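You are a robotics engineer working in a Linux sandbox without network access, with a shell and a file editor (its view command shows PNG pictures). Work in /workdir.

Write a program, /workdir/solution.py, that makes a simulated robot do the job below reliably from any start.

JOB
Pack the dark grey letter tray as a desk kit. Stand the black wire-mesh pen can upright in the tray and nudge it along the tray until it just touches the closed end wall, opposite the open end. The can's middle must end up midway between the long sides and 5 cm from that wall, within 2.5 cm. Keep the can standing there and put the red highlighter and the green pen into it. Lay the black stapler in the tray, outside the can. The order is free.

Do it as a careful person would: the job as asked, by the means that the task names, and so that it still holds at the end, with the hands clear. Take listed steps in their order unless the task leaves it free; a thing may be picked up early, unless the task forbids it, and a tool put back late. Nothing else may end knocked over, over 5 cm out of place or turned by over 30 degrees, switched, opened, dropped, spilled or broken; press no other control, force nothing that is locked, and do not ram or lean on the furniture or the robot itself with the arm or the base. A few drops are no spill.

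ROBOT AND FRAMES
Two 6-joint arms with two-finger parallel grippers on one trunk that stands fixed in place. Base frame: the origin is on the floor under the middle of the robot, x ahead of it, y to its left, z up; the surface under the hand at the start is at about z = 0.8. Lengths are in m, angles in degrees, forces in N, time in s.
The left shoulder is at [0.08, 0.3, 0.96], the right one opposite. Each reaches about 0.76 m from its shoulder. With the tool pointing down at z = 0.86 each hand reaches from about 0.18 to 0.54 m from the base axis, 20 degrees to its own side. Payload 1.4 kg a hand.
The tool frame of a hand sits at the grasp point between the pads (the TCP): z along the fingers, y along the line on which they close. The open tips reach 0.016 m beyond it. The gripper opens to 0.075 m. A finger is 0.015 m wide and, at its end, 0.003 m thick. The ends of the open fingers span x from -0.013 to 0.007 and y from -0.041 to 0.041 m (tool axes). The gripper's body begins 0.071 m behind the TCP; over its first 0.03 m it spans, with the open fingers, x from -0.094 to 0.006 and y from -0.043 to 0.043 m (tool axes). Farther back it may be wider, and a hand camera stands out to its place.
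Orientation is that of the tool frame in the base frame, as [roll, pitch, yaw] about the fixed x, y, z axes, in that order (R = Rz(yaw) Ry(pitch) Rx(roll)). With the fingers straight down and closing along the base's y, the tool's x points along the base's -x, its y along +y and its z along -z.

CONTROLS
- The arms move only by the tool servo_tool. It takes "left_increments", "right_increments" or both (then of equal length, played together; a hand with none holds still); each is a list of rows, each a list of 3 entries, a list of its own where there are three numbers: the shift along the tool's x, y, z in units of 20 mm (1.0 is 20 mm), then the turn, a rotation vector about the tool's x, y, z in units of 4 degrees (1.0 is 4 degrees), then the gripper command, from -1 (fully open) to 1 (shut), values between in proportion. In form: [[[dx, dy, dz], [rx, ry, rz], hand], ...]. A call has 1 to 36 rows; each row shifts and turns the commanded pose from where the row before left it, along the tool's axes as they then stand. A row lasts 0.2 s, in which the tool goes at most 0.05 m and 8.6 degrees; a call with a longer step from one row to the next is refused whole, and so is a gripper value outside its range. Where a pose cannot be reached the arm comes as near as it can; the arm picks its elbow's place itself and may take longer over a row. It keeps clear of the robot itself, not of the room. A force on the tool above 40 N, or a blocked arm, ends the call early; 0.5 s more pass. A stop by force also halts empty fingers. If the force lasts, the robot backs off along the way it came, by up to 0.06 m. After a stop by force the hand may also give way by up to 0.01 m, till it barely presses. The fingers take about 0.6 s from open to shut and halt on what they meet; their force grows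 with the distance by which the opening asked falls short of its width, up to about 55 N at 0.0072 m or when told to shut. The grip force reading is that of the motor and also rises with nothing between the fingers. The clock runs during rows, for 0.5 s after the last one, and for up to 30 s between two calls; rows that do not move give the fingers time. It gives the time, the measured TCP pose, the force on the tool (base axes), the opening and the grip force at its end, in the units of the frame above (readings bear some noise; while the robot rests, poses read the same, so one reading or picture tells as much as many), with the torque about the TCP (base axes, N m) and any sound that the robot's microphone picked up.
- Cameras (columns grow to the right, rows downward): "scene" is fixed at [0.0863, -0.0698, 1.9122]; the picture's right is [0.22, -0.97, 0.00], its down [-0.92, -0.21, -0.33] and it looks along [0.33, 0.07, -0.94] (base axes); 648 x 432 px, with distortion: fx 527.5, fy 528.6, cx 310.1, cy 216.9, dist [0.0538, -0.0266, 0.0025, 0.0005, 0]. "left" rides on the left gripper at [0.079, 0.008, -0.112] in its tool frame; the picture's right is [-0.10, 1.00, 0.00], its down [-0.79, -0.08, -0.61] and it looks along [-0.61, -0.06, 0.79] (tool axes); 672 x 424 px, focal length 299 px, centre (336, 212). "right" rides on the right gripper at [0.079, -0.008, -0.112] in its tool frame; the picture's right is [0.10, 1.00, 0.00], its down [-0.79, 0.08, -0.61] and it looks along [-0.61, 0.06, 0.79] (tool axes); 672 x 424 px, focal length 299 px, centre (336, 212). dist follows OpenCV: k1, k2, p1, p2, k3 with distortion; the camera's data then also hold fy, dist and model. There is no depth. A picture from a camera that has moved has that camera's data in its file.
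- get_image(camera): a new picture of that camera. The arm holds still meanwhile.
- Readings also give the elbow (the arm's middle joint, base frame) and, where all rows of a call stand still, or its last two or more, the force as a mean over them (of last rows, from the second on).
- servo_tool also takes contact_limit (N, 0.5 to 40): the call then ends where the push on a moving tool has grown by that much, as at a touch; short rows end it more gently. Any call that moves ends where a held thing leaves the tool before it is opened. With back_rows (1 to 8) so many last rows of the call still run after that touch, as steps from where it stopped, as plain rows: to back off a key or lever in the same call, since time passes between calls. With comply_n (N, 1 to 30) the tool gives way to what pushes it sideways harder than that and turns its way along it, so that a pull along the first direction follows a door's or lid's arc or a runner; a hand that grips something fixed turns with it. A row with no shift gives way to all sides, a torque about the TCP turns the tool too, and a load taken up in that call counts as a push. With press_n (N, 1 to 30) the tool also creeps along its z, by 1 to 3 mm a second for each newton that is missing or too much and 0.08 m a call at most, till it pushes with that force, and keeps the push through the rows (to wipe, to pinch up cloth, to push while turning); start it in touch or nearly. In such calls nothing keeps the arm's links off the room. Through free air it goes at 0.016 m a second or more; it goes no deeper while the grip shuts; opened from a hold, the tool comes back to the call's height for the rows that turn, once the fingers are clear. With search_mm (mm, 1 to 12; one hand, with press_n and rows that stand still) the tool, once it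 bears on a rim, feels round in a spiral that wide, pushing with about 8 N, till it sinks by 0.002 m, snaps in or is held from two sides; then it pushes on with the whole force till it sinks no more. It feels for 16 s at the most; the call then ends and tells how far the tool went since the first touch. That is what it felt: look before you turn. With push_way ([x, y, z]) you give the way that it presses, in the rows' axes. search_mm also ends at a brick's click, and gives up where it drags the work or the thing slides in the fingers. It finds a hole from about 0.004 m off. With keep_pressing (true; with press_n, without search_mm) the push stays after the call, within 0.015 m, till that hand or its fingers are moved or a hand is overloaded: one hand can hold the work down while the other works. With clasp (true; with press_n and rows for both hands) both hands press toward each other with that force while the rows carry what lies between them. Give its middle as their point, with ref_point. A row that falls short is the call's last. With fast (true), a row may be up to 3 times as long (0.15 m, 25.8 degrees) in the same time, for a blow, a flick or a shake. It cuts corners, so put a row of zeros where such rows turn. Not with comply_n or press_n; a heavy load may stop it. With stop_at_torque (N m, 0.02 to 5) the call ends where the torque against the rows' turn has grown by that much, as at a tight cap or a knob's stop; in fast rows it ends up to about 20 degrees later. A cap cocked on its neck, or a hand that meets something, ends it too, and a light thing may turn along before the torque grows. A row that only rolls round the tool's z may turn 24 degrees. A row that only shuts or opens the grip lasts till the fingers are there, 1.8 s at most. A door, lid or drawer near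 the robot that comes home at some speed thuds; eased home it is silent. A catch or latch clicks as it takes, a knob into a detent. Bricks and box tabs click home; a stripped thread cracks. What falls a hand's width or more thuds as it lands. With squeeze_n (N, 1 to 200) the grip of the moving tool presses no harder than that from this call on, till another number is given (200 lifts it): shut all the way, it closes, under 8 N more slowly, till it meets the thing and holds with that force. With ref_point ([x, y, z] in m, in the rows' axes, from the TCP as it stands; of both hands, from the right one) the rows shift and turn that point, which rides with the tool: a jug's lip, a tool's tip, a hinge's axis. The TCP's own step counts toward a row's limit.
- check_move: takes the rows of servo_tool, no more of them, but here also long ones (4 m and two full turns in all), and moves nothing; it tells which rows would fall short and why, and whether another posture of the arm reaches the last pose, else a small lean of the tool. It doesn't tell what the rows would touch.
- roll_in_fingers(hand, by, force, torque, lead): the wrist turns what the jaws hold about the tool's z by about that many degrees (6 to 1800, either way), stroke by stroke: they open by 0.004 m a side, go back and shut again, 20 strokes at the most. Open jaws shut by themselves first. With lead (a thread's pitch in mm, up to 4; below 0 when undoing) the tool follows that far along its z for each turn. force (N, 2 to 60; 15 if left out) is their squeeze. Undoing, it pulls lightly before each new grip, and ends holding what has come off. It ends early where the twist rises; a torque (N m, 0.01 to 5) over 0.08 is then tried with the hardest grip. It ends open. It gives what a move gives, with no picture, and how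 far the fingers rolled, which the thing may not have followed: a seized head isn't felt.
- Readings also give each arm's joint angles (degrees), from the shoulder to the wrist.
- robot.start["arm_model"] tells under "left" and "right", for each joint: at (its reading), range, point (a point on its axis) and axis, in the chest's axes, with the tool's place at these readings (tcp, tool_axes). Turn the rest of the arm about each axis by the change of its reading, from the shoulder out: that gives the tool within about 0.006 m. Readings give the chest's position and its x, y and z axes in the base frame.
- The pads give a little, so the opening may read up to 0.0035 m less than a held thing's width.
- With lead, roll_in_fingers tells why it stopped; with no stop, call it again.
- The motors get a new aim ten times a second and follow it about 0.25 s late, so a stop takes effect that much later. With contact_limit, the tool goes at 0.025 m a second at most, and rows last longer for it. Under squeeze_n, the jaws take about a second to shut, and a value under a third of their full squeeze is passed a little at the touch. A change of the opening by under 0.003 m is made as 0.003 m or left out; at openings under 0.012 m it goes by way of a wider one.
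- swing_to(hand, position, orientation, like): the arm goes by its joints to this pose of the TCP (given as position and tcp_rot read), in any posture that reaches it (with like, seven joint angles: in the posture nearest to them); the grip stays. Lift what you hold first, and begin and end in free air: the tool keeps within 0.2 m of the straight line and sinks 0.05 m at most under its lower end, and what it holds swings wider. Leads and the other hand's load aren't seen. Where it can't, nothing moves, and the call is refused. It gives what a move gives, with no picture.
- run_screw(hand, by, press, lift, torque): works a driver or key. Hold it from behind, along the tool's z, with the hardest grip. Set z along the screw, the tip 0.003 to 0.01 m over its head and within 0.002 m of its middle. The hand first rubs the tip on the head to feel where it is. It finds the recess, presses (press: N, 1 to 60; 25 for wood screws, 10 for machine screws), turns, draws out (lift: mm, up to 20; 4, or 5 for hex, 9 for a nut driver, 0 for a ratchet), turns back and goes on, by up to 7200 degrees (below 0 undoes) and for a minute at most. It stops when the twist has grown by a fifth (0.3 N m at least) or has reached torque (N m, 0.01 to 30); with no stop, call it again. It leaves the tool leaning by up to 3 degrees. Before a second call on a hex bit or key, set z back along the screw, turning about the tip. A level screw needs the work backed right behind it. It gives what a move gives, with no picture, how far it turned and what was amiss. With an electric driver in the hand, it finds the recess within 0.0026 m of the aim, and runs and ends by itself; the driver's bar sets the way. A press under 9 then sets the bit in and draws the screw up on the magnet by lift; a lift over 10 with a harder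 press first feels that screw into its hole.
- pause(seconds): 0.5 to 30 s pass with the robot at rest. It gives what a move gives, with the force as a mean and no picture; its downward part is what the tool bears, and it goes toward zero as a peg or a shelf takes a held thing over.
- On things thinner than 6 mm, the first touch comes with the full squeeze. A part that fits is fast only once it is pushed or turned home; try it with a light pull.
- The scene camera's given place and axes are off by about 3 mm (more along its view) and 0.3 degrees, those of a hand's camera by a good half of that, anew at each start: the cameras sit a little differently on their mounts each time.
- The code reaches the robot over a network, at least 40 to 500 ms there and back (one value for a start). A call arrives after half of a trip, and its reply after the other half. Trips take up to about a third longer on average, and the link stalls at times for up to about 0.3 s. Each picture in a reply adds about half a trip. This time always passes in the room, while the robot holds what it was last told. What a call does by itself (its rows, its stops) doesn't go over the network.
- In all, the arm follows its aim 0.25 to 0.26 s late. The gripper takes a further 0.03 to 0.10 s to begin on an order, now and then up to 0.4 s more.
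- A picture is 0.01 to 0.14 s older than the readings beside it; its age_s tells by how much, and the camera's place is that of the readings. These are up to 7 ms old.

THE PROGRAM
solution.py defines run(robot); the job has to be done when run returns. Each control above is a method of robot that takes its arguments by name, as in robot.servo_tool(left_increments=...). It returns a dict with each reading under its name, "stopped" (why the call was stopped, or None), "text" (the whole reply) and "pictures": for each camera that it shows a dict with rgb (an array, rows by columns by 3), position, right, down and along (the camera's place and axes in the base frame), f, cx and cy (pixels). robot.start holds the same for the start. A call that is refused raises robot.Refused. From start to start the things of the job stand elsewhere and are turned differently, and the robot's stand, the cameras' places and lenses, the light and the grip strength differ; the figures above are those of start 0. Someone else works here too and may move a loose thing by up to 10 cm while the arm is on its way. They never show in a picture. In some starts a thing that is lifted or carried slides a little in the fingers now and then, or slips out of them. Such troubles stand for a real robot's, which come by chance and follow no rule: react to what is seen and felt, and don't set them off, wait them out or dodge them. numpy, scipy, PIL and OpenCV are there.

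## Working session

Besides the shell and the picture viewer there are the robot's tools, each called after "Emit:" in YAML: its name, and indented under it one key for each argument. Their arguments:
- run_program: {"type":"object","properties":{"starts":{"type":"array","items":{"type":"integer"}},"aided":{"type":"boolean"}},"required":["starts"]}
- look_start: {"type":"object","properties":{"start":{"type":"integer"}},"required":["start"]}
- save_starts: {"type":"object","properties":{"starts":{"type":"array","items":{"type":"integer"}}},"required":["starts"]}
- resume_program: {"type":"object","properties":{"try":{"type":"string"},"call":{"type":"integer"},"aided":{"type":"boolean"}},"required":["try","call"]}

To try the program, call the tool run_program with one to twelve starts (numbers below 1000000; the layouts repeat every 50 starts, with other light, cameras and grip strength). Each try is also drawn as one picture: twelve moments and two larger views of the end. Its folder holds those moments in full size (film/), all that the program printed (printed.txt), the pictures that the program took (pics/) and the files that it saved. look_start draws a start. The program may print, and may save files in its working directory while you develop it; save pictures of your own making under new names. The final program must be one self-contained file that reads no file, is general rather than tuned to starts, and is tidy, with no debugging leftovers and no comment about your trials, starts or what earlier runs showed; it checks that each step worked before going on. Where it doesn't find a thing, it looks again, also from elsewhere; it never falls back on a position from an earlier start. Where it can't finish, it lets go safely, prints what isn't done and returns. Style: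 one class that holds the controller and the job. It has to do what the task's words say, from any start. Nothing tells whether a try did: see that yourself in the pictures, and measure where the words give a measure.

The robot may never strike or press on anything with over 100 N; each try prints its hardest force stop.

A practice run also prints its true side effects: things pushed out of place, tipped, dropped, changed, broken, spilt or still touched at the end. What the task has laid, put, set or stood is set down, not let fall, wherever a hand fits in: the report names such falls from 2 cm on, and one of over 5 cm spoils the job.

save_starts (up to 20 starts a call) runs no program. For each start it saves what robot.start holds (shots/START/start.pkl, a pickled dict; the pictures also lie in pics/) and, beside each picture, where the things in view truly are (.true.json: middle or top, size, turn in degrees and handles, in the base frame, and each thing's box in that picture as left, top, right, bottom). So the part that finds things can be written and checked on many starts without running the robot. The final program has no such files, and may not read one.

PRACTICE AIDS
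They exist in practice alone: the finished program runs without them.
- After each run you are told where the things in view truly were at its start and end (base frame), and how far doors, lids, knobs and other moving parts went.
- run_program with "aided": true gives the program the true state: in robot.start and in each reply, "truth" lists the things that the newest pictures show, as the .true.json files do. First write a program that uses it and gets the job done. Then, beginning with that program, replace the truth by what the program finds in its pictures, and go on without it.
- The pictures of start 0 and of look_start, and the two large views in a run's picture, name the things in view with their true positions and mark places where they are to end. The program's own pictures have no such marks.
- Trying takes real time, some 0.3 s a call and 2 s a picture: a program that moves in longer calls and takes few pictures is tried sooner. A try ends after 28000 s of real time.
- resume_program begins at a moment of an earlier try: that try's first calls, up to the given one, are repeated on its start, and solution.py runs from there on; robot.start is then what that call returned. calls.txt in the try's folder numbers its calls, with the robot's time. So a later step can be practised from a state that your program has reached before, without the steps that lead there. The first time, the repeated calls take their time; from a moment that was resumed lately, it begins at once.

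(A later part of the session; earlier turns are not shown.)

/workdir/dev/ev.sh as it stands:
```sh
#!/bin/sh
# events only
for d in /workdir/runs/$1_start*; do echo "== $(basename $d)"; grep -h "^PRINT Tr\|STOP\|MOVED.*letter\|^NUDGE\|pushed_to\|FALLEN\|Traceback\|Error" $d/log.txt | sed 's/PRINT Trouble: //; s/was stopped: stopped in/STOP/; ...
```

Emit:
run_program:
  starts: [25,32,34,35,36,37,38,39,74,76,77,78]
  aided: true

```text
start 25: the program ran to its end; ended at 640 s after 264 calls; force stops 0; side effects: none; picture: runs/026_start25/film.png
truly, at the start (base frame, m): pen pot middle [0.643, 0.021, 0.849], turned 82.0 degrees; letter tray top [0.664, 0.301, 0.804], turned 6.0 degrees; highlighter middle [0.486, 0.044, 0.808], turned -78.0 degrees; pen middle [0.412, 0.224, 0.805], turned -99.0 degrees; stapler middle [0.47, 0.414, 0.816], turned 90.0 degrees; stapler arm middle [0.47, 0.415, 0.841], turned to -0.0 degrees (shut 0.0, open 9.0); folded cleaning cloth middle [0.498, -0.378, 0.803], its own corners [[0.416, -0.301, 0.801], [0.416, -0.308, 0.803], [0.42, -0.308, 0.804], [0.427, -0.304, 0.805]], 27% lying open; top letter tray middle [0.664, 0.301, 0.835], turned 6.0 degrees; sponge middle [0.67, -0.4, 0.816]; tube rocker power switch middle [0.731, -0.555, 0.821], turned to -12.0 degrees (shut -12.0, open 12.0); tip cabinet top drawer middle [0.603, -0.578, 0.613], slid to 0.0 (shut 0.0, open 0.4); blood counter tube drawer middle [0.708, 0.61, 0.902], slid to 0.0 (shut 0.0, open 0.11)
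truly, at the end (base frame, m): pen pot middle [0.648, 0.425, 0.853], turned 119.0 degrees; letter tray top [0.664, 0.302, 0.804], turned 6.0 degrees; highlighter middle [0.674, 0.429, 0.869], turned -55.0 degrees; pen middle [0.658, 0.402, 0.876], turned -47.0 degrees; stapler middle [0.644, 0.31, 0.82], turned 7.0 degrees; folded cleaning cloth middle [0.498, -0.378, 0.803], its own corners [[0.416, -0.301, 0.801], [0.416, -0.308, 0.803], [0.42, -0.308, 0.804], [0.427, -0.304, 0.805]], 27% lying open
truly, parts that move: stapler arm turns from 0 (shut) to 9 (open) degrees: -0 at the start, -0 to -0 on the way, -0 at the end; tube rocker power switch turns from -12 (shut) to 12 (open) degrees: -12 at the start, -12 to -12 on the way, -12 at the end; tip cabinet top drawer slides from 0 (shut) to 400 (open) mm: 0 at the start, 0 to 0 on the way, 0 at the end; blood counter tube drawer slides from 0 (shut) to 110 (open) mm: 0 at the start, 0 to 0 on the way, 0 at the end; blood counter clean key slides from 0 (shut) to 2 (open) mm: -0 at the start, -0 to -0 on the way, -0 at the end; blood counter control key slides from 0 (shut) to 2 (open) mm: -0 at the start, -0 to -0 on the way, -0 at the end; blood counter count key slides from 0 (shut) to 2 (open) mm: -0 at the start, -0 to -0 on the way, -0 at the end; blood counter lyse feed arm turns from 0 (shut) to 90 (open) degrees: -0 at the start, -0 to -0 on the way, -0 at the end
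The desk kit is packed.

start 32: the program ran to its end; ended at 502 s after 216 calls; force stops 0; side effects: none; picture: runs/026_start32/film.png
truly, at the start (base frame, m): pen pot middle [0.642, -0.11, 0.849], turned 152.0 degrees; letter tray top [0.745, 0.171, 0.804], turned 101.0 degrees; highlighter middle [0.386, -0.055, 0.808], turned -39.0 degrees; pen middle [0.501, 0.113, 0.805], turned -99.0 degrees; stapler middle [0.407, 0.259, 0.816], turned -52.0 degrees; stapler arm middle [0.408, 0.258, 0.841], turned to -0.0 degrees (shut 0.0, open 9.0); folded cleaning cloth middle [0.448, -0.328, 0.803], its own corners [[0.366, -0.251, 0.801], [0.366, -0.258, 0.803], [0.37, -0.258, 0.804], [0.377, -0.254, 0.805]], 27% lying open; sponge middle [0.62, -0.35, 0.816]; top letter tray middle [0.745, 0.171, 0.835], turned 101.0 degrees; tube rocker middle [0.77, -0.4, 0.852], turned -90.0 degrees; tube rocker cradle middle [0.78, -0.4, 0.894], turned to 0.0 degrees (shut -22.0, open 22.0); blood counter tube drawer middle [0.658, 0.66, 0.902], slid to 0.0 (shut 0.0, open 0.11); keyboard middle [0.557, 0.71, 0.813], turned -88.0 degrees
truly, at the end (base frame, m): pen pot middle [0.622, 0.148, 0.853], turned -179.0 degrees; letter tray top [0.745, 0.171, 0.804], turned 101.0 degrees; highlighter middle [0.633, 0.166, 0.869], turned 51.0 degrees; pen middle [0.599, 0.145, 0.876], turned 165.0 degrees; stapler middle [0.76, 0.203, 0.82], turned -3.0 degrees; folded cleaning cloth middle [0.448, -0.328, 0.803], its own corners [[0.366, -0.251, 0.801], [0.366, -0.258, 0.803], [0.37, -0.258, 0.804], [0.377, -0.254, 0.805]], 27% lying open
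truly, parts that move: stapler arm turns from 0 (shut) to 9 (open) degrees: -0 at the start, -0 to -0 on the way, -0 at the end; tube rocker cradle turns from -22 (shut) to 22 (open) degrees: 0 at the start, 0 to 0 on the way, 0 at the end; blood counter tube drawer slides from 0 (shut) to 110 (open) mm: 0 at the start, 0 to 0 on the way, 0 at the end; blood counter clean key slides from 0 (shut) to 2 (open) mm: -0 at the start, -0 to -0 on the way, -0 at the end; blood counter control key slides from 0 (shut) to 2 (open) mm: -0 at the start, -0 to -0 on the way, -0 at the end; blood counter lyse feed arm turns from 0 (shut) to 90 (open) degrees: -0 at the start, -0 to -0 on the way, -0 at the end; blood counter count key slides from 0 (shut) to 2 (open) mm: -0 at the start, -0 to -0 on the way, -0 at the end; tube rocker power switch turns from -12 (shut) to 12 (open) degrees: -12 at the start, -12 to -12 on the way, -12 at the end
The desk kit is packed.

start 34: the program ran to its end; ended at 449 s after 180 calls; force stops 0; side effects: none; picture: runs/026_start34/film.png
truly, at the start (base frame, m): pen pot middle [0.62, -0.128, 0.849], turned 165.0 degrees; letter tray top [0.585, 0.102, 0.804], turned 93.0 degrees; highlighter middle [0.369, -0.228, 0.808], turned 99.0 degrees; pen middle [0.266, -0.044, 0.805], turned 75.0 degrees; stapler middle [0.296, 0.186, 0.816], turned -168.0 degrees; stapler arm middle [0.295, 0.186, 0.841], turned to -0.0 degrees (shut 0.0, open 9.0); folded cleaning cloth middle [0.348, -0.478, 0.803], its own corners [[0.266, -0.401, 0.801], [0.266, -0.408, 0.803], [0.27, -0.408, 0.804], [0.277, -0.404, 0.805]], 27% lying open; blood counter control key middle [0.538, 0.435, 1.025], slid to -0.0 (shut 0.0, open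 0.002); sponge middle [0.52, -0.5, 0.816]; blood counter clean key middle [0.538, 0.435, 1.06], slid to -0.0 (shut 0.0, open 0.002); blood counter tube drawer middle [0.558, 0.51, 0.902], slid to 0.0 (shut 0.0, open 0.11); top letter tray middle [0.585, 0.102, 0.835], turned 93.0 degrees; keyboard middle [0.405, 0.589, 0.813], turned -88.0 degrees; counter's lyse bottle middle [0.735, 0.335, 0.884], turned -90.0 degrees; blood counter lyse feed arm middle [0.751, 0.335, 0.958], turned to -0.0 degrees (shut 0.0, open 90.0); tube rocker middle [0.67, -0.55, 0.852], turned -90.0 degrees
truly, at the end (base frame, m): pen pot middle [0.459, 0.091, 0.853], turned 176.0 degrees; letter tray top [0.583, 0.102, 0.804], turned 93.0 degrees; highlighter middle [0.445, 0.074, 0.869], turned -165.0 degrees; pen middle [0.463, 0.083, 0.867], turned -112.0 degrees; stapler middle [0.572, 0.14, 0.82], turned 158.0 degrees; folded cleaning cloth middle [0.348, -0.478, 0.803], its own corners [[0.266, -0.401, 0.801], [0.266, -0.408, 0.803], [0.27, -0.408, 0.804], [0.277, -0.404, 0.805]], 27% lying open; keyboard middle [0.405, 0.589, 0.813], turned -88.0 degrees; blood counter control key middle [0.538, 0.435, 1.025], slid to -0.0 (shut 0.0, open 0.002); blood counter clean key middle [0.538, 0.435, 1.06], slid to -0.0 (shut 0.0, open 0.002); sponge middle [0.52, -0.5, 0.816]; blood counter tube drawer middle [0.558, 0.51, 0.902], slid to 0.0 (shut 0.0, open 0.11); tube rocker power switch middle [0.581, -0.655, 0.821], turned to -12.0 degrees (shut -12.0, open 12.0)
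truly, parts that move: stapler arm turns from 0 (shut) to 9 (open) degrees: -0 at the start, -0 to -0 on the way, -0 at the end; blood counter control key slides from 0 (shut) to 2 (open) mm: -0 at the start, -0 to -0 on the way, -0 at the end; blood counter clean key slides from 0 (shut) to 2 (open) mm: -0 at the start, -0 to -0 on the way, -0 at the end; blood counter tube drawer slides from 0 (shut) to 110 (open) mm: 0 at the start, 0 to 0 on the way, 0 at the end; blood counter lyse feed arm turns from 0 (shut) to 90 (open) degrees: -0 at the start, -0 to -0 on the way, -0 at the end; tube rocker cradle turns from -22 (shut) to 22 (open) degrees: 0 at the start, 0 to 0 on the way, 0 at the end; blood counter count key slides from 0 (shut) to 2 (open) mm: -0 at the start, -0 to -0 on the way, -0 at the end; blood counter diluent feed arm turns from 0 (shut) to 90 (open) degrees: -0 at the start, -0 to -0 on the way, -0 at the end
The desk kit is packed.

start 35: the program ran to its end; ended at 514 s after 206 calls; force stops 0; side effects: none; picture: runs/026_start35/film.png
truly, at the start (base frame, m): pen pot middle [0.57, -0.164, 0.849], turned 13.0 degrees; letter tray top [0.632, 0.172, 0.804], turned -167.0 degrees; highlighter middle [0.431, -0.13, 0.808], turned 34.0 degrees; pen middle [0.389, 0.061, 0.805], turned 158.0 degrees; stapler middle [0.395, 0.219, 0.816], turned -85.0 degrees; stapler arm middle [0.395, 0.218, 0.841], turned to -0.0 degrees (shut 0.0, open 9.0); folded cleaning cloth middle [0.448, -0.478, 0.803], its own corners [[0.366, -0.401, 0.801], [0.366, -0.408, 0.803], [0.37, -0.408, 0.804], [0.377, -0.404, 0.805]], 27% lying open; top letter tray middle [0.632, 0.172, 0.835], turned -167.0 degrees; sponge middle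 [0.62, -0.5, 0.816]; blood counter control key middle [0.638, 0.435, 1.025], slid to -0.0 (shut 0.0, open 0.002); blood counter tube drawer middle [0.658, 0.51, 0.902], slid to 0.0 (shut 0.0, open 0.11); keyboard middle [0.505, 0.675, 0.813], turned -88.0 degrees; counter's lyse bottle middle [0.835, 0.335, 0.884], turned -90.0 degrees
truly, at the end (base frame, m): pen pot middle [0.662, 0.051, 0.853], turned 54.0 degrees; letter tray top [0.632, 0.172, 0.804], turned -167.0 degrees; highlighter middle [0.674, 0.039, 0.869], turned -60.0 degrees; pen middle [0.654, 0.035, 0.873], turned -103.0 degrees; stapler middle [0.591, 0.229, 0.82], turned -40.0 degrees; folded cleaning cloth middle [0.448, -0.478, 0.803], its own corners [[0.366, -0.401, 0.801], [0.366, -0.408, 0.803], [0.37, -0.408, 0.804], [0.377, -0.404, 0.805]], 27% lying open; keyboard middle [0.505, 0.675, 0.813], turned -88.0 degrees; blood counter control key middle [0.638, 0.435, 1.025], slid to -0.0 (shut 0.0, open 0.002)
truly, parts that move: stapler arm turns from 0 (shut) to 9 (open) degrees: -0 at the start, -0 to -0 on the way, -0 at the end; blood counter control key slides from 0 (shut) to 2 (open) mm: -0 at the start, -0 to -0 on the way, -0 at the end; blood counter tube drawer slides from 0 (shut) to 110 (open) mm: 0 at the start, 0 to 0 on the way, 0 at the end; blood counter count key slides from 0 (shut) to 2 (open) mm: -0 at the start, -0 to -0 on the way, -0 at the end; blood counter clean key slides from 0 (shut) to 2 (open) mm: -0 at the start, -0 to -0 on the way, -0 at the end; blood counter lyse feed arm turns from 0 (shut) to 90 (open) degrees: -0 at the start, -0 to -0 on the way, -0 at the end; blood counter diluent feed arm turns from 0 (shut) to 90 (open) degrees: -0 at the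 start, -0 to -0 on the way, -0 at the end; tube rocker cradle turns from -22 (shut) to 22 (open) degrees: 0 at the start, 0 to 0 on the way, 0 at the end
The desk kit is packed.

start 36: the program ran to its end; ended at 718 s after 265 calls; force stops 0; side effects: none; picture: runs/026_start36/film.png
truly, at the start (base frame, m): pen pot middle [0.684, -0.145, 0.849], turned 100.0 degrees; letter tray top [0.665, 0.272, 0.804], turned -76.0 degrees; highlighter middle [0.384, -0.09, 0.808], turned -50.0 degrees; pen middle [0.33, 0.211, 0.805], turned -4.0 degrees; stapler middle [0.418, 0.375, 0.816], turned 99.0 degrees; folded cleaning cloth middle [0.398, -0.328, 0.803], its own corners [[0.316, -0.251, 0.801], [0.316, -0.258, 0.803], [0.32, -0.258, 0.804], [0.327, -0.254, 0.805]], 27% lying open; stapler arm middle [0.418, 0.376, 0.841], turned to -0.0 degrees (shut 0.0, open 9.0); sponge middle [0.57, -0.35, 0.816]; top letter tray middle [0.665, 0.272, 0.835], turned -76.0 degrees; tube rocker power switch middle [0.631, -0.505, 0.821], turned to -12.0 degrees (shut -12.0, open 12.0); tube rocker middle [0.72, -0.4, 0.852], turned -90.0 degrees; tube rocker cradle middle [0.73, -0.4, 0.894], turned to 0.0 degrees (shut -22.0, open 22.0); blood counter control key middle [0.588, 0.585, 1.025], slid to -0.0 (shut 0.0, open 0.002); blood counter clean key middle [0.588, 0.585, 1.06], slid to -0.0 (shut 0.0, open 0.002); blood counter tube drawer middle [0.608, 0.66, 0.902], slid to 0.0 (shut 0.0, open 0.11); counter's lyse bottle middle [0.785, 0.485, 0.884], turned -90.0 degrees
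truly, at the end (base frame, m): pen pot middle [0.787, 0.297, 0.853], turned 145.0 degrees; letter tray top [0.665, 0.272, 0.804], turned -76.0 degrees; highlighter middle [0.804, 0.3, 0.869], turned 17.0 degrees; pen middle [0.8, 0.313, 0.875], turned 34.0 degrees; stapler middle [0.599, 0.296, 0.82], turned 44.0 degrees; folded cleaning cloth middle [0.398, -0.328, 0.803], its own corners [[0.316, -0.251, 0.801], [0.316, -0.258, 0.803], [0.32, -0.258, 0.804], [0.327, -0.254, 0.805]], 27% lying open; blood counter control key middle [0.588, 0.585, 1.025], slid to -0.0 (shut 0.0, open 0.002); blood counter clean key middle [0.588, 0.585, 1.06], slid to -0.0 (shut 0.0, open 0.002); blood counter count key middle [0.588, 0.65, 1.06], slid to -0.0 (shut 0.0, open 0.002); keyboard middle [0.505, 0.71, 0.813], turned -88.0 degrees; blood counter tube drawer middle [0.608, 0.66, 0.902], slid to 0.0 (shut 0.0, open 0.11)
truly, parts that move: stapler arm turns from 0 (shut) to 9 (open) degrees: -0 at the start, -0 to -0 on the way, -0 at the end; tube rocker power switch turns from -12 (shut) to 12 (open) degrees: -12 at the start, -12 to -12 on the way, -12 at the end; tube rocker cradle turns from -22 (shut) to 22 (open) degrees: 0 at the start, 0 to 0 on the way, 0 at the end; blood counter control key slides from 0 (shut) to 2 (open) mm: -0 at the start, -0 to -0 on the way, -0 at the end; blood counter clean key slides from 0 (shut) to 2 (open) mm: -0 at the start, -0 to -0 on the way, -0 at the end; blood counter tube drawer slides from 0 (shut) to 110 (open) mm: 0 at the start, 0 to 0 on the way, 0 at the end; blood counter lyse feed arm turns from 0 (shut) to 90 (open) degrees: -0 at the start, -0 to -0 on the way, -0 at the end; blood counter count key slides from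 0 (shut) to 2 (open) mm: -0 at the start, -0 to -0 on the way, -0 at the end
The desk kit is packed.

start 37: the program ran to its end; ended at 443 s after 209 calls; force stops 0; side effects: none; picture: runs/026_start37/film.png
truly, at the start (base frame, m): pen pot middle [0.528, 0.094, 0.849], turned -20.0 degrees; letter tray top [0.58, 0.357, 0.804], turned 180.0 degrees; highlighter middle [0.396, -0.03, 0.808], turned -81.0 degrees; pen middle [0.395, 0.206, 0.805], turned -94.0 degrees; stapler middle [0.364, 0.397, 0.816], turned -9.0 degrees; folded cleaning cloth middle [0.398, -0.328, 0.803], its own corners [[0.316, -0.251, 0.801], [0.316, -0.258, 0.803], [0.32, -0.258, 0.804], [0.327, -0.254, 0.805]], 27% lying open; stapler arm middle [0.365, 0.397, 0.841], turned to -0.0 degrees (shut 0.0, open 9.0); sponge middle [0.57, -0.35, 0.816]; top letter tray middle [0.58, 0.357, 0.835], turned 180.0 degrees; tube rocker middle [0.72, -0.4, 0.852], turned -90.0 degrees; blood counter control key middle [0.588, 0.585, 1.025], slid to -0.0 (shut 0.0, open 0.002); blood counter clean key middle [0.588, 0.585, 1.06], slid to -0.0 (shut 0.0, open 0.002); blood counter tube drawer middle [0.608, 0.66, 0.902], slid to 0.0 (shut 0.0, open 0.11); counter's lyse bottle middle [0.785, 0.485, 0.884], turned -90.0 degrees
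truly, at the end (base frame, m): pen pot middle [0.576, 0.229, 0.853], turned 4.0 degrees; letter tray top [0.581, 0.354, 0.804], turned -180.0 degrees; highlighter middle [0.586, 0.248, 0.869], turned -95.0 degrees; pen middle [0.585, 0.228, 0.868], turned 51.0 degrees; stapler middle [0.577, 0.355, 0.82], turned -14.0 degrees; folded cleaning cloth middle [0.398, -0.328, 0.803], its own corners [[0.316, -0.251, 0.801], [0.316, -0.258, 0.803], [0.32, -0.258, 0.804], [0.327, -0.254, 0.805]], 27% lying open; blood counter control key middle [0.588, 0.585, 1.025], slid to -0.0 (shut 0.0, open 0.002); blood counter clean key middle [0.588, 0.585, 1.06], slid to -0.0 (shut 0.0, open 0.002); blood counter count key middle [0.588, 0.65, 1.06], slid to -0.0 (shut 0.0, open 0.002); stapler arm middle [0.578, 0.355, 0.845], turned to -0.0 degrees (shut 0.0, open 9.0); blood counter tube drawer middle [0.608, 0.66, 0.902], slid to 0.0 (shut 0.0, open 0.11); sponge middle [0.57, -0.35, 0.816]
truly, parts that move: stapler arm turns from 0 (shut) to 9 (open) degrees: -0 at the start, -0 to -0 on the way, -0 at the end; blood counter control key slides from 0 (shut) to 2 (open) mm: -0 at the start, -0 to -0 on the way, -0 at the end; blood counter clean key slides from 0 (shut) to 2 (open) mm: -0 at the start, -0 to -0 on the way, -0 at the end; blood counter tube drawer slides from 0 (shut) to 110 (open) mm: 0 at the start, 0 to 0 on the way, 0 at the end; blood counter lyse feed arm turns from 0 (shut) to 90 (open) degrees: -0 at the start, -0 to -0 on the way, -0 at the end; blood counter count key slides from 0 (shut) to 2 (open) mm: -0 at the start, -0 to -0 on the way, -0 at the end; blood counter diluent feed arm turns from 0 (shut) to 90 (open) degrees: -0 at the start, -0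 to -0 on the way, -0 at the end
The desk kit is packed.

start 38: the program ran to its end; ended at 513 s after 201 calls; force stops 0; side effects: none; picture: runs/026_start38/film.png
truly, at the start (base frame, m): pen pot middle [0.516, -0.185, 0.849], turned -93.0 degrees; letter tray top [0.625, 0.163, 0.804], turned -166.0 degrees; highlighter middle [0.371, -0.119, 0.808], turned -47.0 degrees; pen middle [0.387, 0.176, 0.805], turned 77.0 degrees; stapler middle [0.414, 0.335, 0.816], turned -94.0 degrees; stapler arm middle [0.414, 0.334, 0.841], turned to -0.0 degrees (shut 0.0, open 9.0); folded cleaning cloth middle [0.448, -0.378, 0.803], its own corners [[0.366, -0.301, 0.801], [0.366, -0.308, 0.803], [0.37, -0.308, 0.804], [0.377, -0.304, 0.805]], 27% lying open; sponge middle [0.62, -0.4, 0.816]; top letter tray middle [0.625, 0.163, 0.835], turned -166.0 degrees; blood counter control key middle [0.638, 0.535, 1.025], slid to -0.0 (shut 0.0, open 0.002); keyboard middle [0.463, 0.66, 0.813], turned -88.0 degrees; blood counter clean key middle [0.638, 0.535, 1.06], slid to -0.0 (shut 0.0, open 0.002); tube rocker power switch middle [0.681, -0.555, 0.821], turned to -12.0 degrees (shut -12.0, open 12.0); blood counter tube drawer middle [0.658, 0.61, 0.902], slid to 0.0 (shut 0.0, open 0.11); tube rocker middle [0.77, -0.45, 0.852], turned -90.0 degrees; tube rocker cradle middle [0.78, -0.45, 0.894], turned to 0.0 degrees (shut -22.0, open 22.0)
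truly, at the end (base frame, m): pen pot middle [0.654, 0.041, 0.853], turned -78.0 degrees; letter tray top [0.625, 0.162, 0.804], turned -166.0 degrees; highlighter middle [0.671, 0.047, 0.869], turned 58.0 degrees; pen middle [0.66, 0.038, 0.866], turned 151.0 degrees; stapler middle [0.593, 0.245, 0.82], turned -160.0 degrees; folded cleaning cloth middle [0.448, -0.378, 0.803], its own corners [[0.366, -0.301, 0.801], [0.366, -0.308, 0.803], [0.37, -0.308, 0.804], [0.377, -0.304, 0.805]], 27% lying open; keyboard middle [0.463, 0.66, 0.813], turned -88.0 degrees; blood counter control key middle [0.638, 0.535, 1.025], slid to -0.0 (shut 0.0, open 0.002); blood counter clean key middle [0.638, 0.535, 1.06], slid to -0.0 (shut 0.0, open 0.002)
truly, parts that move: stapler arm turns from 0 (shut) to 9 (open) degrees: -0 at the start, -0 to -0 on the way, -0 at the end; blood counter control key slides from 0 (shut) to 2 (open) mm: -0 at the start, -0 to -0 on the way, -0 at the end; blood counter clean key slides from 0 (shut) to 2 (open) mm: -0 at the start, -0 to -0 on the way, -0 at the end; tube rocker power switch turns from -12 (shut) to 12 (open) degrees: -12 at the start, -12 to -12 on the way, -12 at the end; blood counter tube drawer slides from 0 (shut) to 110 (open) mm: 0 at the start, 0 to 0 on the way, 0 at the end; tube rocker cradle turns from -22 (shut) to 22 (open) degrees: 0 at the start, 0 to 0 on the way, 0 at the end; tip cabinet top drawer slides from 0 (shut) to 400 (open) mm: 0 at the start, 0 to 0 on the way, 0 at the end; blood counter count key slides from 0 (shut) to 2 (open) mm: -0 at the start, -0 to -0 on the way, -0 at the end
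The desk kit is packed.

start 39: the program ran to its end; ended at 398 s after 180 calls; force stops 0; side effects: none; picture: runs/026_start39/film.png
truly, at the start (base frame, m): pen pot middle [0.544, 0.035, 0.849], turned -162.0 degrees; letter tray top [0.644, 0.326, 0.804], turned -6.0 degrees; highlighter middle [0.368, 0.012, 0.808], turned 75.0 degrees; pen middle [0.389, 0.224, 0.805], turned 134.0 degrees; stapler middle [0.389, 0.414, 0.816], turned 16.0 degrees; folded cleaning cloth middle [0.448, -0.328, 0.803], its own corners [[0.366, -0.251, 0.801], [0.366, -0.258, 0.803], [0.37, -0.258, 0.804], [0.377, -0.254, 0.805]], 27% lying open; stapler arm middle [0.39, 0.414, 0.841], turned to -0.0 degrees (shut 0.0, open 9.0); sponge middle [0.62, -0.35, 0.816]; top letter tray middle [0.644, 0.326, 0.835], turned -6.0 degrees; tube rocker power switch middle [0.681, -0.505, 0.821], turned to -12.0 degrees (shut -12.0, open 12.0); tip cabinet top drawer middle [0.553, -0.528, 0.613], slid to 0.0 (shut 0.0, open 0.4); tube rocker middle [0.77, -0.4, 0.852], turned -90.0 degrees; blood counter control key middle [0.638, 0.585, 1.025], slid to -0.0 (shut 0.0, open 0.002); blood counter clean key middle [0.638, 0.585, 1.06], slid to -0.0 (shut 0.0, open 0.002); blood counter tube drawer middle [0.658, 0.66, 0.902], slid to 0.0 (shut 0.0, open 0.11)
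truly, at the end (base frame, m): pen pot middle [0.658, 0.45, 0.853], turned -142.0 degrees; letter tray top [0.644, 0.327, 0.804], turned -5.0 degrees; highlighter middle [0.674, 0.461, 0.869], turned 52.0 degrees; pen middle [0.659, 0.454, 0.867], turned -85.0 degrees; stapler middle [0.631, 0.285, 0.82], turned 0.0 degrees; folded cleaning cloth middle [0.448, -0.328, 0.803], its own corners [[0.366, -0.251, 0.801], [0.366, -0.258, 0.803], [0.37, -0.258, 0.804], [0.377, -0.254, 0.805]], 27% lying open; blood counter control key middle [0.638, 0.585, 1.025], slid to -0.0 (shut 0.0, open 0.002); blood counter clean key middle [0.638, 0.585, 1.06], slid to -0.0 (shut 0.0, open 0.002); blood counter count key middle [0.638, 0.65, 1.06], slid to -0.0 (shut 0.0, open 0.002)
truly, parts that move: stapler arm turns from 0 (shut) to 9 (open) degrees: -0 at the start, -0 to -0 on the way, -0 at the end; tube rocker power switch turns from -12 (shut) to 12 (open) degrees: -12 at the start, -12 to -12 on the way, -12 at the end; tip cabinet top drawer slides from 0 (shut) to 400 (open) mm: 0 at the start, 0 to 0 on the way, 0 at the end; blood counter control key slides from 0 (shut) to 2 (open) mm: -0 at the start, -0 to -0 on the way, -0 at the end; blood counter clean key slides from 0 (shut) to 2 (open) mm: -0 at the start, -0 to -0 on the way, -0 at the end; blood counter tube drawer slides from 0 (shut) to 110 (open) mm: 0 at the start, 0 to 0 on the way, 0 at the end; blood counter count key slides from 0 (shut) to 2 (open) mm: -0 at the start, -0 to -0 on the way, -0 at the end; blood counter lyse feed arm turns from 0 (shut) to 90 (open) degrees: -0 at the start, -0 to -0 on the way, -0 at the end
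The desk kit is packed.

start 74: the program ran to its end; ended at 448 s after 187 calls; force stops 0; side effects: none; picture: runs/026_start74/film.png
truly, at the start (base frame, m): pen pot middle [0.579, -0.167, 0.849], turned 61.0 degrees; letter tray top [0.551, 0.067, 0.804], turned 75.0 degrees; highlighter middle [0.419, -0.241, 0.808], turned 160.0 degrees; pen middle [0.297, 0.018, 0.805], turned -121.0 degrees; stapler middle [0.277, 0.183, 0.816], turned 114.0 degrees; stapler arm middle [0.276, 0.184, 0.841], turned to -0.0 degrees (shut 0.0, open 9.0); folded cleaning cloth middle [0.348, -0.478, 0.803], its own corners [[0.266, -0.401, 0.801], [0.266, -0.408, 0.803], [0.27, -0.408, 0.804], [0.277, -0.404, 0.805]], 27% lying open; sponge middle [0.52, -0.5, 0.816]; blood counter clean key middle [0.538, 0.435, 1.06], slid to -0.0 (shut 0.0, open 0.002); blood counter tube drawer middle [0.558, 0.51, 0.902], slid to 0.0 (shut 0.0, open 0.11); top letter tray middle [0.551, 0.067, 0.835], turned 75.0 degrees; blood counter count key middle [0.538, 0.5, 1.06], slid to -0.0 (shut 0.0, open 0.002); keyboard middle [0.405, 0.598, 0.813], turned -88.0 degrees; counter's lyse bottle middle [0.735, 0.335, 0.884], turned -90.0 degrees; blood counter lyse feed arm middle [0.751, 0.335, 0.958], turned to -0.0 degrees (shut 0.0, open 90.0); tube rocker middle [0.67, -0.55, 0.852], turned -90.0 degrees
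truly, at the end (base frame, m): pen pot middle [0.43, 0.102, 0.853], turned 85.0 degrees; letter tray top [0.55, 0.068, 0.804], turned 75.0 degrees; highlighter middle [0.446, 0.114, 0.869], turned 27.0 degrees; pen middle [0.445, 0.088, 0.874], turned -22.0 degrees; stapler middle [0.558, 0.097, 0.82], turned 138.0 degrees; folded cleaning cloth middle [0.348, -0.478, 0.803], its own corners [[0.266, -0.401, 0.801], [0.266, -0.408, 0.803], [0.27, -0.408, 0.804], [0.277, -0.404, 0.805]], 27% lying open; keyboard middle [0.405, 0.598, 0.813], turned -88.0 degrees; blood counter count key middle [0.538, 0.5, 1.06], slid to -0.0 (shut 0.0, open 0.002); blood counter clean key middle [0.538, 0.435, 1.06], slid to -0.0 (shut 0.0, open 0.002); blood counter tube drawer middle [0.558, 0.51, 0.902], slid to 0.0 (shut 0.0, open 0.11); sponge middle [0.52, -0.5, 0.816]
truly, parts that move: stapler arm turns from 0 (shut) to 9 (open) degrees: -0 at the start, -0 to -0 on the way, -0 at the end; blood counter clean key slides from 0 (shut) to 2 (open) mm: -0 at the start, -0 to -0 on the way, -0 at the end; blood counter tube drawer slides from 0 (shut) to 110 (open) mm: 0 at the start, 0 to 0 on the way, 0 at the end; blood counter count key slides from 0 (shut) to 2 (open) mm: -0 at the start, -0 to -0 on the way, -0 at the end; blood counter lyse feed arm turns from 0 (shut) to 90 (open) degrees: -0 at the start, -0 to -0 on the way, -0 at the end; tube rocker cradle turns from -22 (shut) to 22 (open) degrees: 0 at the start, 0 to 0 on the way, 0 at the end; tube rocker power switch turns from -12 (shut) to 12 (open) degrees: -12 at the start, -12 to -12 on the way, -12 at the end; blood counter control key slides from 0 (shut) to 2 (open) mm: -0 at the start, -0 to -0 on the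 way, -0 at the end
The desk kit is packed.

start 76: the program ran to its end; ended at 778 s after 262 calls; force stops 0; side effects: none; picture: runs/026_start76/film.png
truly, at the start (base frame, m): pen pot middle [0.457, -0.396, 0.849], turned -39.0 degrees; letter tray top [0.649, -0.047, 0.804], turned -129.0 degrees; highlighter middle [0.352, -0.253, 0.808], turned 153.0 degrees; pen middle [0.285, -0.097, 0.805], turned 15.0 degrees; stapler middle [0.333, 0.102, 0.816], turned 110.0 degrees; folded cleaning cloth middle [0.348, -0.578, 0.803], its own corners [[0.266, -0.501, 0.801], [0.266, -0.508, 0.803], [0.27, -0.508, 0.804], [0.277, -0.504, 0.805]], 27% lying open; stapler arm middle [0.333, 0.103, 0.841], turned to -0.0 degrees (shut 0.0, open 9.0); keyboard middle [0.405, 0.514, 0.813], turned -88.0 degrees; blood counter control key middle [0.538, 0.335, 1.025], slid to -0.0 (shut 0.0, open 0.002); blood counter tube drawer middle [0.558, 0.41, 0.902], slid to 0.0 (shut 0.0, open 0.11); blood counter clean key middle [0.538, 0.335, 1.06], slid to -0.0 (shut 0.0, open 0.002); sponge middle [0.52, -0.6, 0.816]; blood counter count key middle [0.538, 0.4, 1.06], slid to -0.0 (shut 0.0, open 0.002); tip cabinet top drawer middle [0.453, -0.778, 0.613], slid to 0.0 (shut 0.0, open 0.4); deep cabinet top drawer middle [0.431, 0.315, 0.502], slid to 0.0 (shut 0.0, open 0.4); counter's lyse bottle middle [0.735, 0.235, 0.884], turned -90.0 degrees
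truly, at the end (base frame, m): pen pot middle [0.747, -0.124, 0.853], turned -17.0 degrees; letter tray top [0.65, -0.047, 0.804], turned -129.0 degrees; highlighter middle [0.763, -0.118, 0.869], turned -6.0 degrees; pen middle [0.725, -0.131, 0.876], turned 174.0 degrees; stapler middle [0.572, 0.005, 0.82], turned 46.0 degrees; folded cleaning cloth middle [0.348, -0.578, 0.803], its own corners [[0.266, -0.501, 0.801], [0.266, -0.508, 0.803], [0.27, -0.508, 0.804], [0.277, -0.504, 0.805]], 27% lying open; keyboard middle [0.405, 0.514, 0.813], turned -88.0 degrees; blood counter count key middle [0.538, 0.4, 1.06], slid to -0.0 (shut 0.0, open 0.002); blood counter control key middle [0.538, 0.335, 1.025], slid to -0.0 (shut 0.0, open 0.002); blood counter clean key middle [0.538, 0.335, 1.06], slid to -0.0 (shut 0.0, open 0.002); blood counter tube drawer middle [0.558, 0.41, 0.902], slid to 0.0 (shut 0.0, open 0.11); sponge middle [0.52, -0.6, 0.816]
truly, parts that move: stapler arm turns from 0 (shut) to 9 (open) degrees: -0 at the start, -0 to -0 on the way, -0 at the end; blood counter control key slides from 0 (shut) to 2 (open) mm: -0 at the start, -0 to -0 on the way, -0 at the end; blood counter tube drawer slides from 0 (shut) to 110 (open) mm: 0 at the start, 0 to 0 on the way, 0 at the end; blood counter clean key slides from 0 (shut) to 2 (open) mm: -0 at the start, -0 to -0 on the way, -0 at the end; blood counter count key slides from 0 (shut) to 2 (open) mm: -0 at the start, -0 to -0 on the way, -0 at the end; tip cabinet top drawer slides from 0 (shut) to 400 (open) mm: 0 at the start, 0 to 0 on the way, 0 at the end; deep cabinet top drawer slides from 0 (shut) to 400 (open) mm: 0 at the start, 0 to 0 on the way, 0 at the end; blood counter power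 switch turns from -12 (shut) to 12 (open) degrees: 12 at the start, 12 to 12 on the way, 12 at the end
The desk kit is packed.

start 77: the program ran to its end; ended at 422 s after 187 calls; force stops 0; side effects: none; picture: runs/026_start77/film.png
truly, at the start (base frame, m): pen pot middle [0.69, 0.108, 0.849], turned 160.0 degrees; letter tray top [0.63, 0.356, 0.804], turned 180.0 degrees; highlighter middle [0.552, 0.073, 0.808], turned 44.0 degrees; pen middle [0.464, 0.36, 0.805], turned -89.0 degrees; stapler middle [0.352, 0.366, 0.816], turned -85.0 degrees; stapler arm middle [0.352, 0.365, 0.841], turned to -0.0 degrees (shut 0.0, open 9.0); folded cleaning cloth middle [0.448, -0.328, 0.803], its own corners [[0.366, -0.251, 0.801], [0.366, -0.258, 0.803], [0.37, -0.258, 0.804], [0.377, -0.254, 0.805]], 27% lying open; sponge middle [0.62, -0.35, 0.816]; top letter tray middle [0.63, 0.356, 0.835], turned 180.0 degrees; tube rocker power switch middle [0.681, -0.505, 0.821], turned to -12.0 degrees (shut -12.0, open 12.0); tube rocker middle [0.77, -0.4, 0.852], turned -90.0 degrees; tube rocker cradle middle [0.78, -0.4, 0.894], turned to 0.0 degrees (shut -22.0, open 22.0); blood counter clean key middle [0.638, 0.585, 1.06], slid to -0.0 (shut 0.0, open 0.002); blood counter tube drawer middle [0.658, 0.66, 0.902], slid to 0.0 (shut 0.0, open 0.11)
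truly, at the end (base frame, m): pen pot middle [0.634, 0.231, 0.853], turned 155.0 degrees; letter tray top [0.631, 0.356, 0.804], turned -180.0 degrees; highlighter middle [0.661, 0.23, 0.869], turned 1.0 degrees; pen middle [0.633, 0.225, 0.867], turned 51.0 degrees; stapler middle [0.612, 0.368, 0.82], turned -162.0 degrees; folded cleaning cloth middle [0.448, -0.328, 0.803], its own corners [[0.366, -0.251, 0.801], [0.366, -0.258, 0.803], [0.37, -0.258, 0.804], [0.377, -0.254, 0.805]], 27% lying open; blood counter clean key middle [0.638, 0.585, 1.06], slid to -0.0 (shut 0.0, open 0.002); blood counter control key middle [0.638, 0.585, 1.025], slid to -0.0 (shut 0.0, open 0.002)
truly, parts that move: stapler arm turns from 0 (shut) to 9 (open) degrees: -0 at the start, -0 to -0 on the way, -0 at the end; tube rocker power switch turns from -12 (shut) to 12 (open) degrees: -12 at the start, -12 to -12 on the way, -12 at the end; tube rocker cradle turns from -22 (shut) to 22 (open) degrees: 0 at the start, 0 to 0 on the way, 0 at the end; blood counter clean key slides from 0 (shut) to 2 (open) mm: -0 at the start, -0 to -0 on the way, -0 at the end; blood counter tube drawer slides from 0 (shut) to 110 (open) mm: 0 at the start, 0 to 0 on the way, 0 at the end; blood counter count key slides from 0 (shut) to 2 (open) mm: -0 at the start, -0 to -0 on the way, -0 at the end; blood counter control key slides from 0 (shut) to 2 (open) mm: -0 at the start, -0 to -0 on the way, -0 at the end; blood counter lyse feed arm turns from 0 (shut) to 90 (open) degrees: -0 at the start, -0 to -0 on the way, -0 at the end
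The desk kit is packed.

start 78: the program ran to its end; ended at 597 s after 242 calls; force stops 0; side effects: none; picture: runs/026_start78/film.png
truly, at the start (base frame, m): pen pot middle [0.552, -0.238, 0.849], turned 83.0 degrees; letter tray top [0.518, -0.02, 0.804], turned 82.0 degrees; highlighter middle [0.361, -0.281, 0.808], turned -114.0 degrees; pen middle [0.302, -0.059, 0.805], turned -87.0 degrees; stapler middle [0.255, 0.16, 0.816], turned 90.0 degrees; folded cleaning cloth middle [0.348, -0.478, 0.803], its own corners [[0.266, -0.401, 0.801], [0.266, -0.408, 0.803], [0.27, -0.408, 0.804], [0.277, -0.404, 0.805]], 27% lying open; stapler arm middle [0.255, 0.161, 0.841], turned to -0.0 degrees (shut 0.0, open 9.0); blood counter control key middle [0.538, 0.435, 1.025], slid to -0.0 (shut 0.0, open 0.002); sponge middle [0.52, -0.5, 0.816]; blood counter clean key middle [0.538, 0.435, 1.06], slid to -0.0 (shut 0.0, open 0.002); blood counter tube drawer middle [0.558, 0.51, 0.902], slid to 0.0 (shut 0.0, open 0.11); keyboard middle [0.34, 0.56, 0.813], turned -88.0 degrees; blood counter count key middle [0.538, 0.5, 1.06], slid to -0.0 (shut 0.0, open 0.002); top letter tray middle [0.518, -0.02, 0.835], turned 82.0 degrees; counter's lyse bottle middle [0.735, 0.335, 0.884], turned -90.0 degrees; blood counter lyse feed arm middle [0.751, 0.335, 0.958], turned to -0.0 degrees (shut 0.0, open 90.0)
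truly, at the end (base frame, m): pen pot middle [0.403, 0.008, 0.853], turned 101.0 degrees; letter tray top [0.526, -0.014, 0.804], turned 83.0 degrees; highlighter middle [0.396, 0.003, 0.864], turned -38.0 degrees; pen middle [0.398, 0.031, 0.875], turned -74.0 degrees; stapler middle [0.52, -0.032, 0.82], turned 36.0 degrees; keyboard middle [0.34, 0.56, 0.813], turned -88.0 degrees; folded cleaning cloth middle [0.348, -0.478, 0.803], its own corners [[0.266, -0.401, 0.801], [0.266, -0.408, 0.803], [0.27, -0.408, 0.804], [0.277, -0.404, 0.805]], 27% lying open; blood counter count key middle [0.538, 0.5, 1.06], slid to -0.0 (shut 0.0, open 0.002); blood counter control key middle [0.538, 0.435, 1.025], slid to -0.0 (shut 0.0, open 0.002); blood counter clean key middle [0.538, 0.435, 1.06], slid to -0.0 (shut 0.0, open 0.002); blood counter tube drawer middle [0.558, 0.51, 0.902], slid to 0.0 (shut 0.0, open 0.11); sponge middle [0.52, -0.5, 0.816]
truly, parts that move: stapler arm turns from 0 (shut) to 9 (open) degrees: -0 at the start, -0 to -0 on the way, -0 at the end; blood counter control key slides from 0 (shut) to 2 (open) mm: -0 at the start, -0 to -0 on the way, -0 at the end; blood counter clean key slides from 0 (shut) to 2 (open) mm: -0 at the start, -0 to -0 on the way, -0 at the end; blood counter tube drawer slides from 0 (shut) to 110 (open) mm: 0 at the start, 0 to 0 on the way, 0 at the end; blood counter count key slides from 0 (shut) to 2 (open) mm: -0 at the start, -0 to -0 on the way, -0 at the end; blood counter lyse feed arm turns from 0 (shut) to 90 (open) degrees: -0 at the start, -0 to -0 on the way, -0 at the end; tube rocker cradle turns from -22 (shut) to 22 (open) degrees: 0 at the start, 0 to 0 on the way, 0 at the end; blood counter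 diluent feed arm turns from 0 (shut) to 90 (open) degrees: -0 at the start, -0 to -0 on the way, -0 at the end
The desk kit is packed.
```

```bash
cd /workdir && dev/ev.sh 026; ls runs/026_start78
```

```text
== 026_start25
NUDGE from [54 -11 4] l 0.7 w58 a0; pushed_to -0.9; STOP #94 withdraw<pick ;the left arm STOP row 8 (left hand): slip; STOP #119 travel<travel<show<approach<put ;the left arm STOP row 8 (left hand): slip;
   end [125 3 4] true [124 3 4]
== 026_start32
NUDGE from [59 -34 4] l 1.7 w57 a0; pushed_to -3.5; STOP #105 withdraw<pick ;the left arm STOP row 9 (left hand): slip;
   end [124 -1 4] true [125 -1 4]
== 026_start34
NUDGE from [61 0 4] l 0.6 w60 a0; pushed_to -4.2;
   end [124 5 4] true [124 4 4]
== 026_start35
NUDGE from [70 17 4] l 0.7 w53 a0; pushed_to -0.0;NUDGE from [113 21 4] l 1.6 w57 a8; pushed_to -0.1;
   end [125 2 4] true [125 2 4]
== 026_start36
NUDGE from [57 2 4] l 1.0 w41 a0; pushed_to 0.1;
   end [127 -7 4] true [124 -5 4]
== 026_start37
NUDGE from [54 2 4] l 0.5 w57 a0; pushed_to 0.8;NUDGE from [120 -5 4] l 0.5 w57 a0; tray #96 [1 -3 0] ; pushed_to -0.1;
   end [125 -5 4] true [125 -5 4]
== 026_start38
NUDGE from [56 8 4] l 0.9 w59 a0;the left hand does not see the can where it was;NUDGE from [-12 45 4] l 0.7 w58 a0; pushed_to -3.9;
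   end [126 3 4] true [124 -1 4]
== 026_start39
NUDGE from [54 -6 4] l 0.7 w53 a0; pushed_to 0.1;
   end [125 -3 4] true [124 -3 4]
== 026_start74
NUDGE from [82 65 4] l 1.3 w60 a0; pushed_to -2.4;
   end [125 2 4] true [125 -2 4]
== 026_start76
SURVEY #13 tra 0.72/1.0[-0 -5]-0 | can 0.39/1.0[-53 712] FALLEN 3 | can^ - | can^ 0.26/1.0[-59 709] ;SURVEY #71 tra 0.72/1.0[-0 -5]-0 | can^ - | can^ - | can 0.39/1.0[-53 712] FALLEN 3 | can^ - | can^ ;NUDGE from [58 -36 4] r 1.1 w60 a0; pushed_to 1.8;NUDGE from [120 8 4] r 0.6 w52 a3; pushed_to -0.7;
   end [128 4 4] true [124 1 4]
== 026_start77
NUDGE from [57 4 4] l 0.6 w60 a0; pushed_to -1.1;
   end [124 7 4] true [125 3 4]
== 026_start78
NUDGE from [52 -8 4] r 0.4 w60 a0; pushed_to -3.4; tray #110 [8 6 0] ; STOP #134 travel<travel<show<approach<put ;the right arm STOP row 36 (right hand): slip;
   end [122 -4 4] true [125 -7 4]
calls.txt
data.pkl
film
film.png
log.txt
pics
printed.txt
solution.py
```

View /workdir/runs/026_start78/film.png

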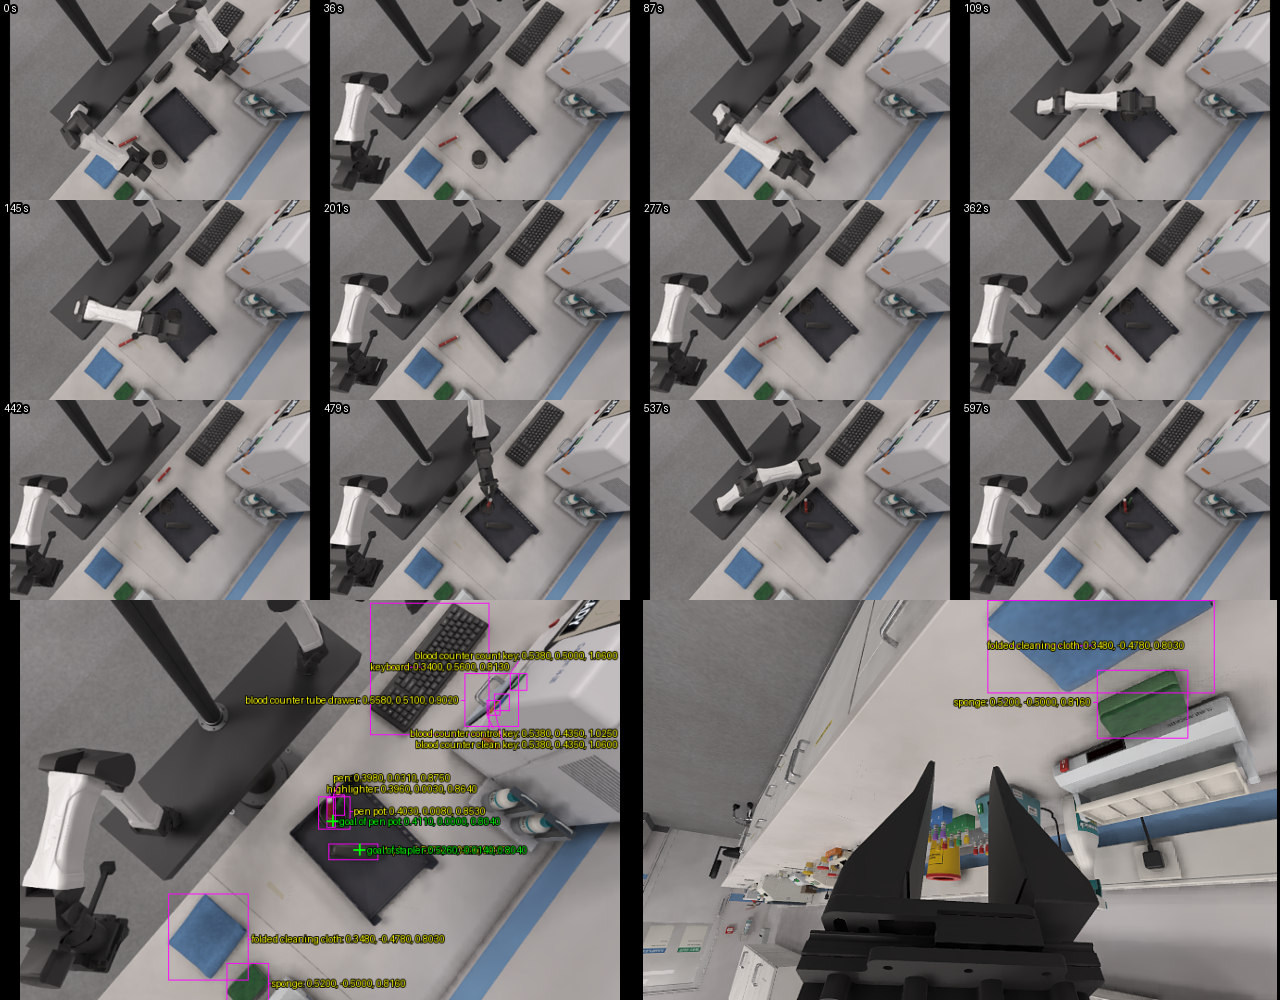

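```bash
cd /workdir && grep "^SURVEY\|^PLAN\|^PRINT" runs/026_start76/log.txt | cut -c1-330 | head -8; echo; grep -n "" runs/026_start78/log.txt | sed -n '/#10[3-9] \|#11[0-4] /p' | cut -c1-230; grep "^PLAN" runs/026_start78/log.txt
```

```text
SURVEY #13 tra 0.72/1.0[-0 -5]-0 | can 0.39/1.0[-53 712] FALLEN 3 | can^ - | can^ 0.26/1.0[-59 709] FALLEN 2 | sta 0.79/1.0[1 -4]+1 | hig 0.62/1.0[-1 -4]+0 | pen 0.65/1.0[-1 -4]-2 [] can in tray [-461 92 40] true [70 -392 0]
SURVEY #71 tra 0.72/1.0[-0 -5]-0 | can^ - | can^ - | can 0.39/1.0[-53 712] FALLEN 3 | can^ - | can^ - | can^ - | can^ - | can 0.36/1.0[38 740] FALLEN -177 | can^ - | can^ - | can^ - | can^ - | can^ - | can^ - | can - | can^ - | can^ - | can^ - | can^ - | can^ - | can^ - | can^ - | can^ - | can^ - | can^ - | can^ - | can^ - | can
PLAN can right 0.8 stand None
SURVEY #107 tra 0.73/1.0[-0 -5]-0 | can^ 0.78/1.0[6 -8] | sta 0.79/1.0[1 -4]-0 | hig 0.62/1.0[-1 -4]+0 | pen 0.65/1.0[-1 -4]-2 ['can'] can in tray [58 -36 4] true [52 -37 4]
SURVEY #131 tra 0.74/1.0[-0 -5]-0 | can^ 0.74/1.0[2 -3] | sta 0.79/1.0[1 -4]+1 | hig 0.62/1.0[-1 -4]+0 | pen 0.65/1.0[-1 -4]-2 ['can'] can in tray [120 8 4] true [120 4 4]
SURVEY #157 tra 0.73/1.0[-0 -5]-0 | can^ 0.80/1.0[3 -3] | sta 0.79/1.0[1 -4]+0 | hig 0.62/1.0[-1 -4]+0 | pen 0.66/1.0[-1 -4]-2 ['can', 'nudge'] can in tray [125 5 4] true [124 1 4]
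PLAN stapler right 0.7 stand None
SURVEY #191 tra 0.74/1.0[-0 -5]-0 | can^ 0.74/0.8[1 -2] | sta^ 0.65/0.7[-5 4]-0 | hig 0.62/1.0[-1 -4]+0 | pen 0.65/1.0[-1 -4]-2 ['can', 'nudge', 'stapler'] can in tray [124 5 4] true [124 1 4]

100:    #103 t257 r travel<travel<approach<put<put n4 at [509 -37 938] e[-1 0 3] a0.5 F[-1 1 -0] w0.0350 held-err [2 4 -1] tilt 1/3 
101:  load #104 stapler 0.65/0.4 change [-0 0 0] [0. 0. 0.] before held-err [2 4 -1] tilt 1/3 after held-err [2 4 -1] tilt 1/3
102:    #105 t259 r descend<put<put n5 at [507 -38 894] e[-2 -1 -5] a1.0 F[6 5 -1] w0.0350 held-err [0 5 0] tilt 1/5 
103:  sight #106 r descend<put<put [29 54 45 62  3 -4] off [ 0.8 -1.5  2.5 -1.4 -0.8 -2.8] jump [1 -2 0] *tra 0.66/0.4[-4 1]-0 can 0.73/0.4[-3 6]
104:    #107 t262 r descend<put<put n4 at [509 -37 876] e[-1 0 1] a0.4 F[4 2 -2] w0.0350 held-err [0 4 0] tilt 0/7 
105:  sight #108 r descend<put<put [29 54 50 57  3 -3] off [ 0.5 -1.5  2.6 -1.5 -0.8 -2.9] jump [1 -2 0] *tra 0.68/0.3[-4 1]-0 can 0.69/0.3[-3 7]
106:    #109 t264 r land<land<descend<put n4 at [510 -39 853] e[0 -2 -4] a0.5 F[-10 -6 -2] w0.0350 held-err [0 2 -1] tilt 0/7 
107:  MOVED #110 pen pot [395 3 853] by [8 4 0] yaw 100.0 101.0 tilt 0
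108:  MOVED #110 letter tray [517 -20 804] by [8 6 0] yaw 82.0 83.0 tilt None
109:    #110 t266 r land<land<descend<put n4 at [515 -34 848] e[6 4 9] a1.4 F[5 3 3] w0.0350 held-err [-0 2 -1] tilt 2/3 
112:  MOVED #111 stapler [520 -32 824] by [0 0 -4] yaw 36.0 36.0 tilt 0
113:    #111 t267 r jaws<release<release<put<put n2 at [514 -34 845] e[5 4 6] a1.4 F[3 1 1] w0.0581  
114:    #112 t269 r withdraw<release<release<put n9 at [511 -35 935] e[1 2 6] a1.4 F[-1 -2 -2] w0.0581  
116:    #113 t277 r travel<travel<park<survey<survey n29 at [204 -510 1038] e[-3 -0 0] a0.3 F[0 1 -1] w0.0581  
PLAN can right 0.0 stand None
PLAN stapler right 0.3 stand None
PLAN highlighter right 1.7 stand None
PLAN highlighter right 3.0 stand [254 152 800]
PLAN highlighter left 1.4 stand None
PLAN pen right 1.5 stand None
```

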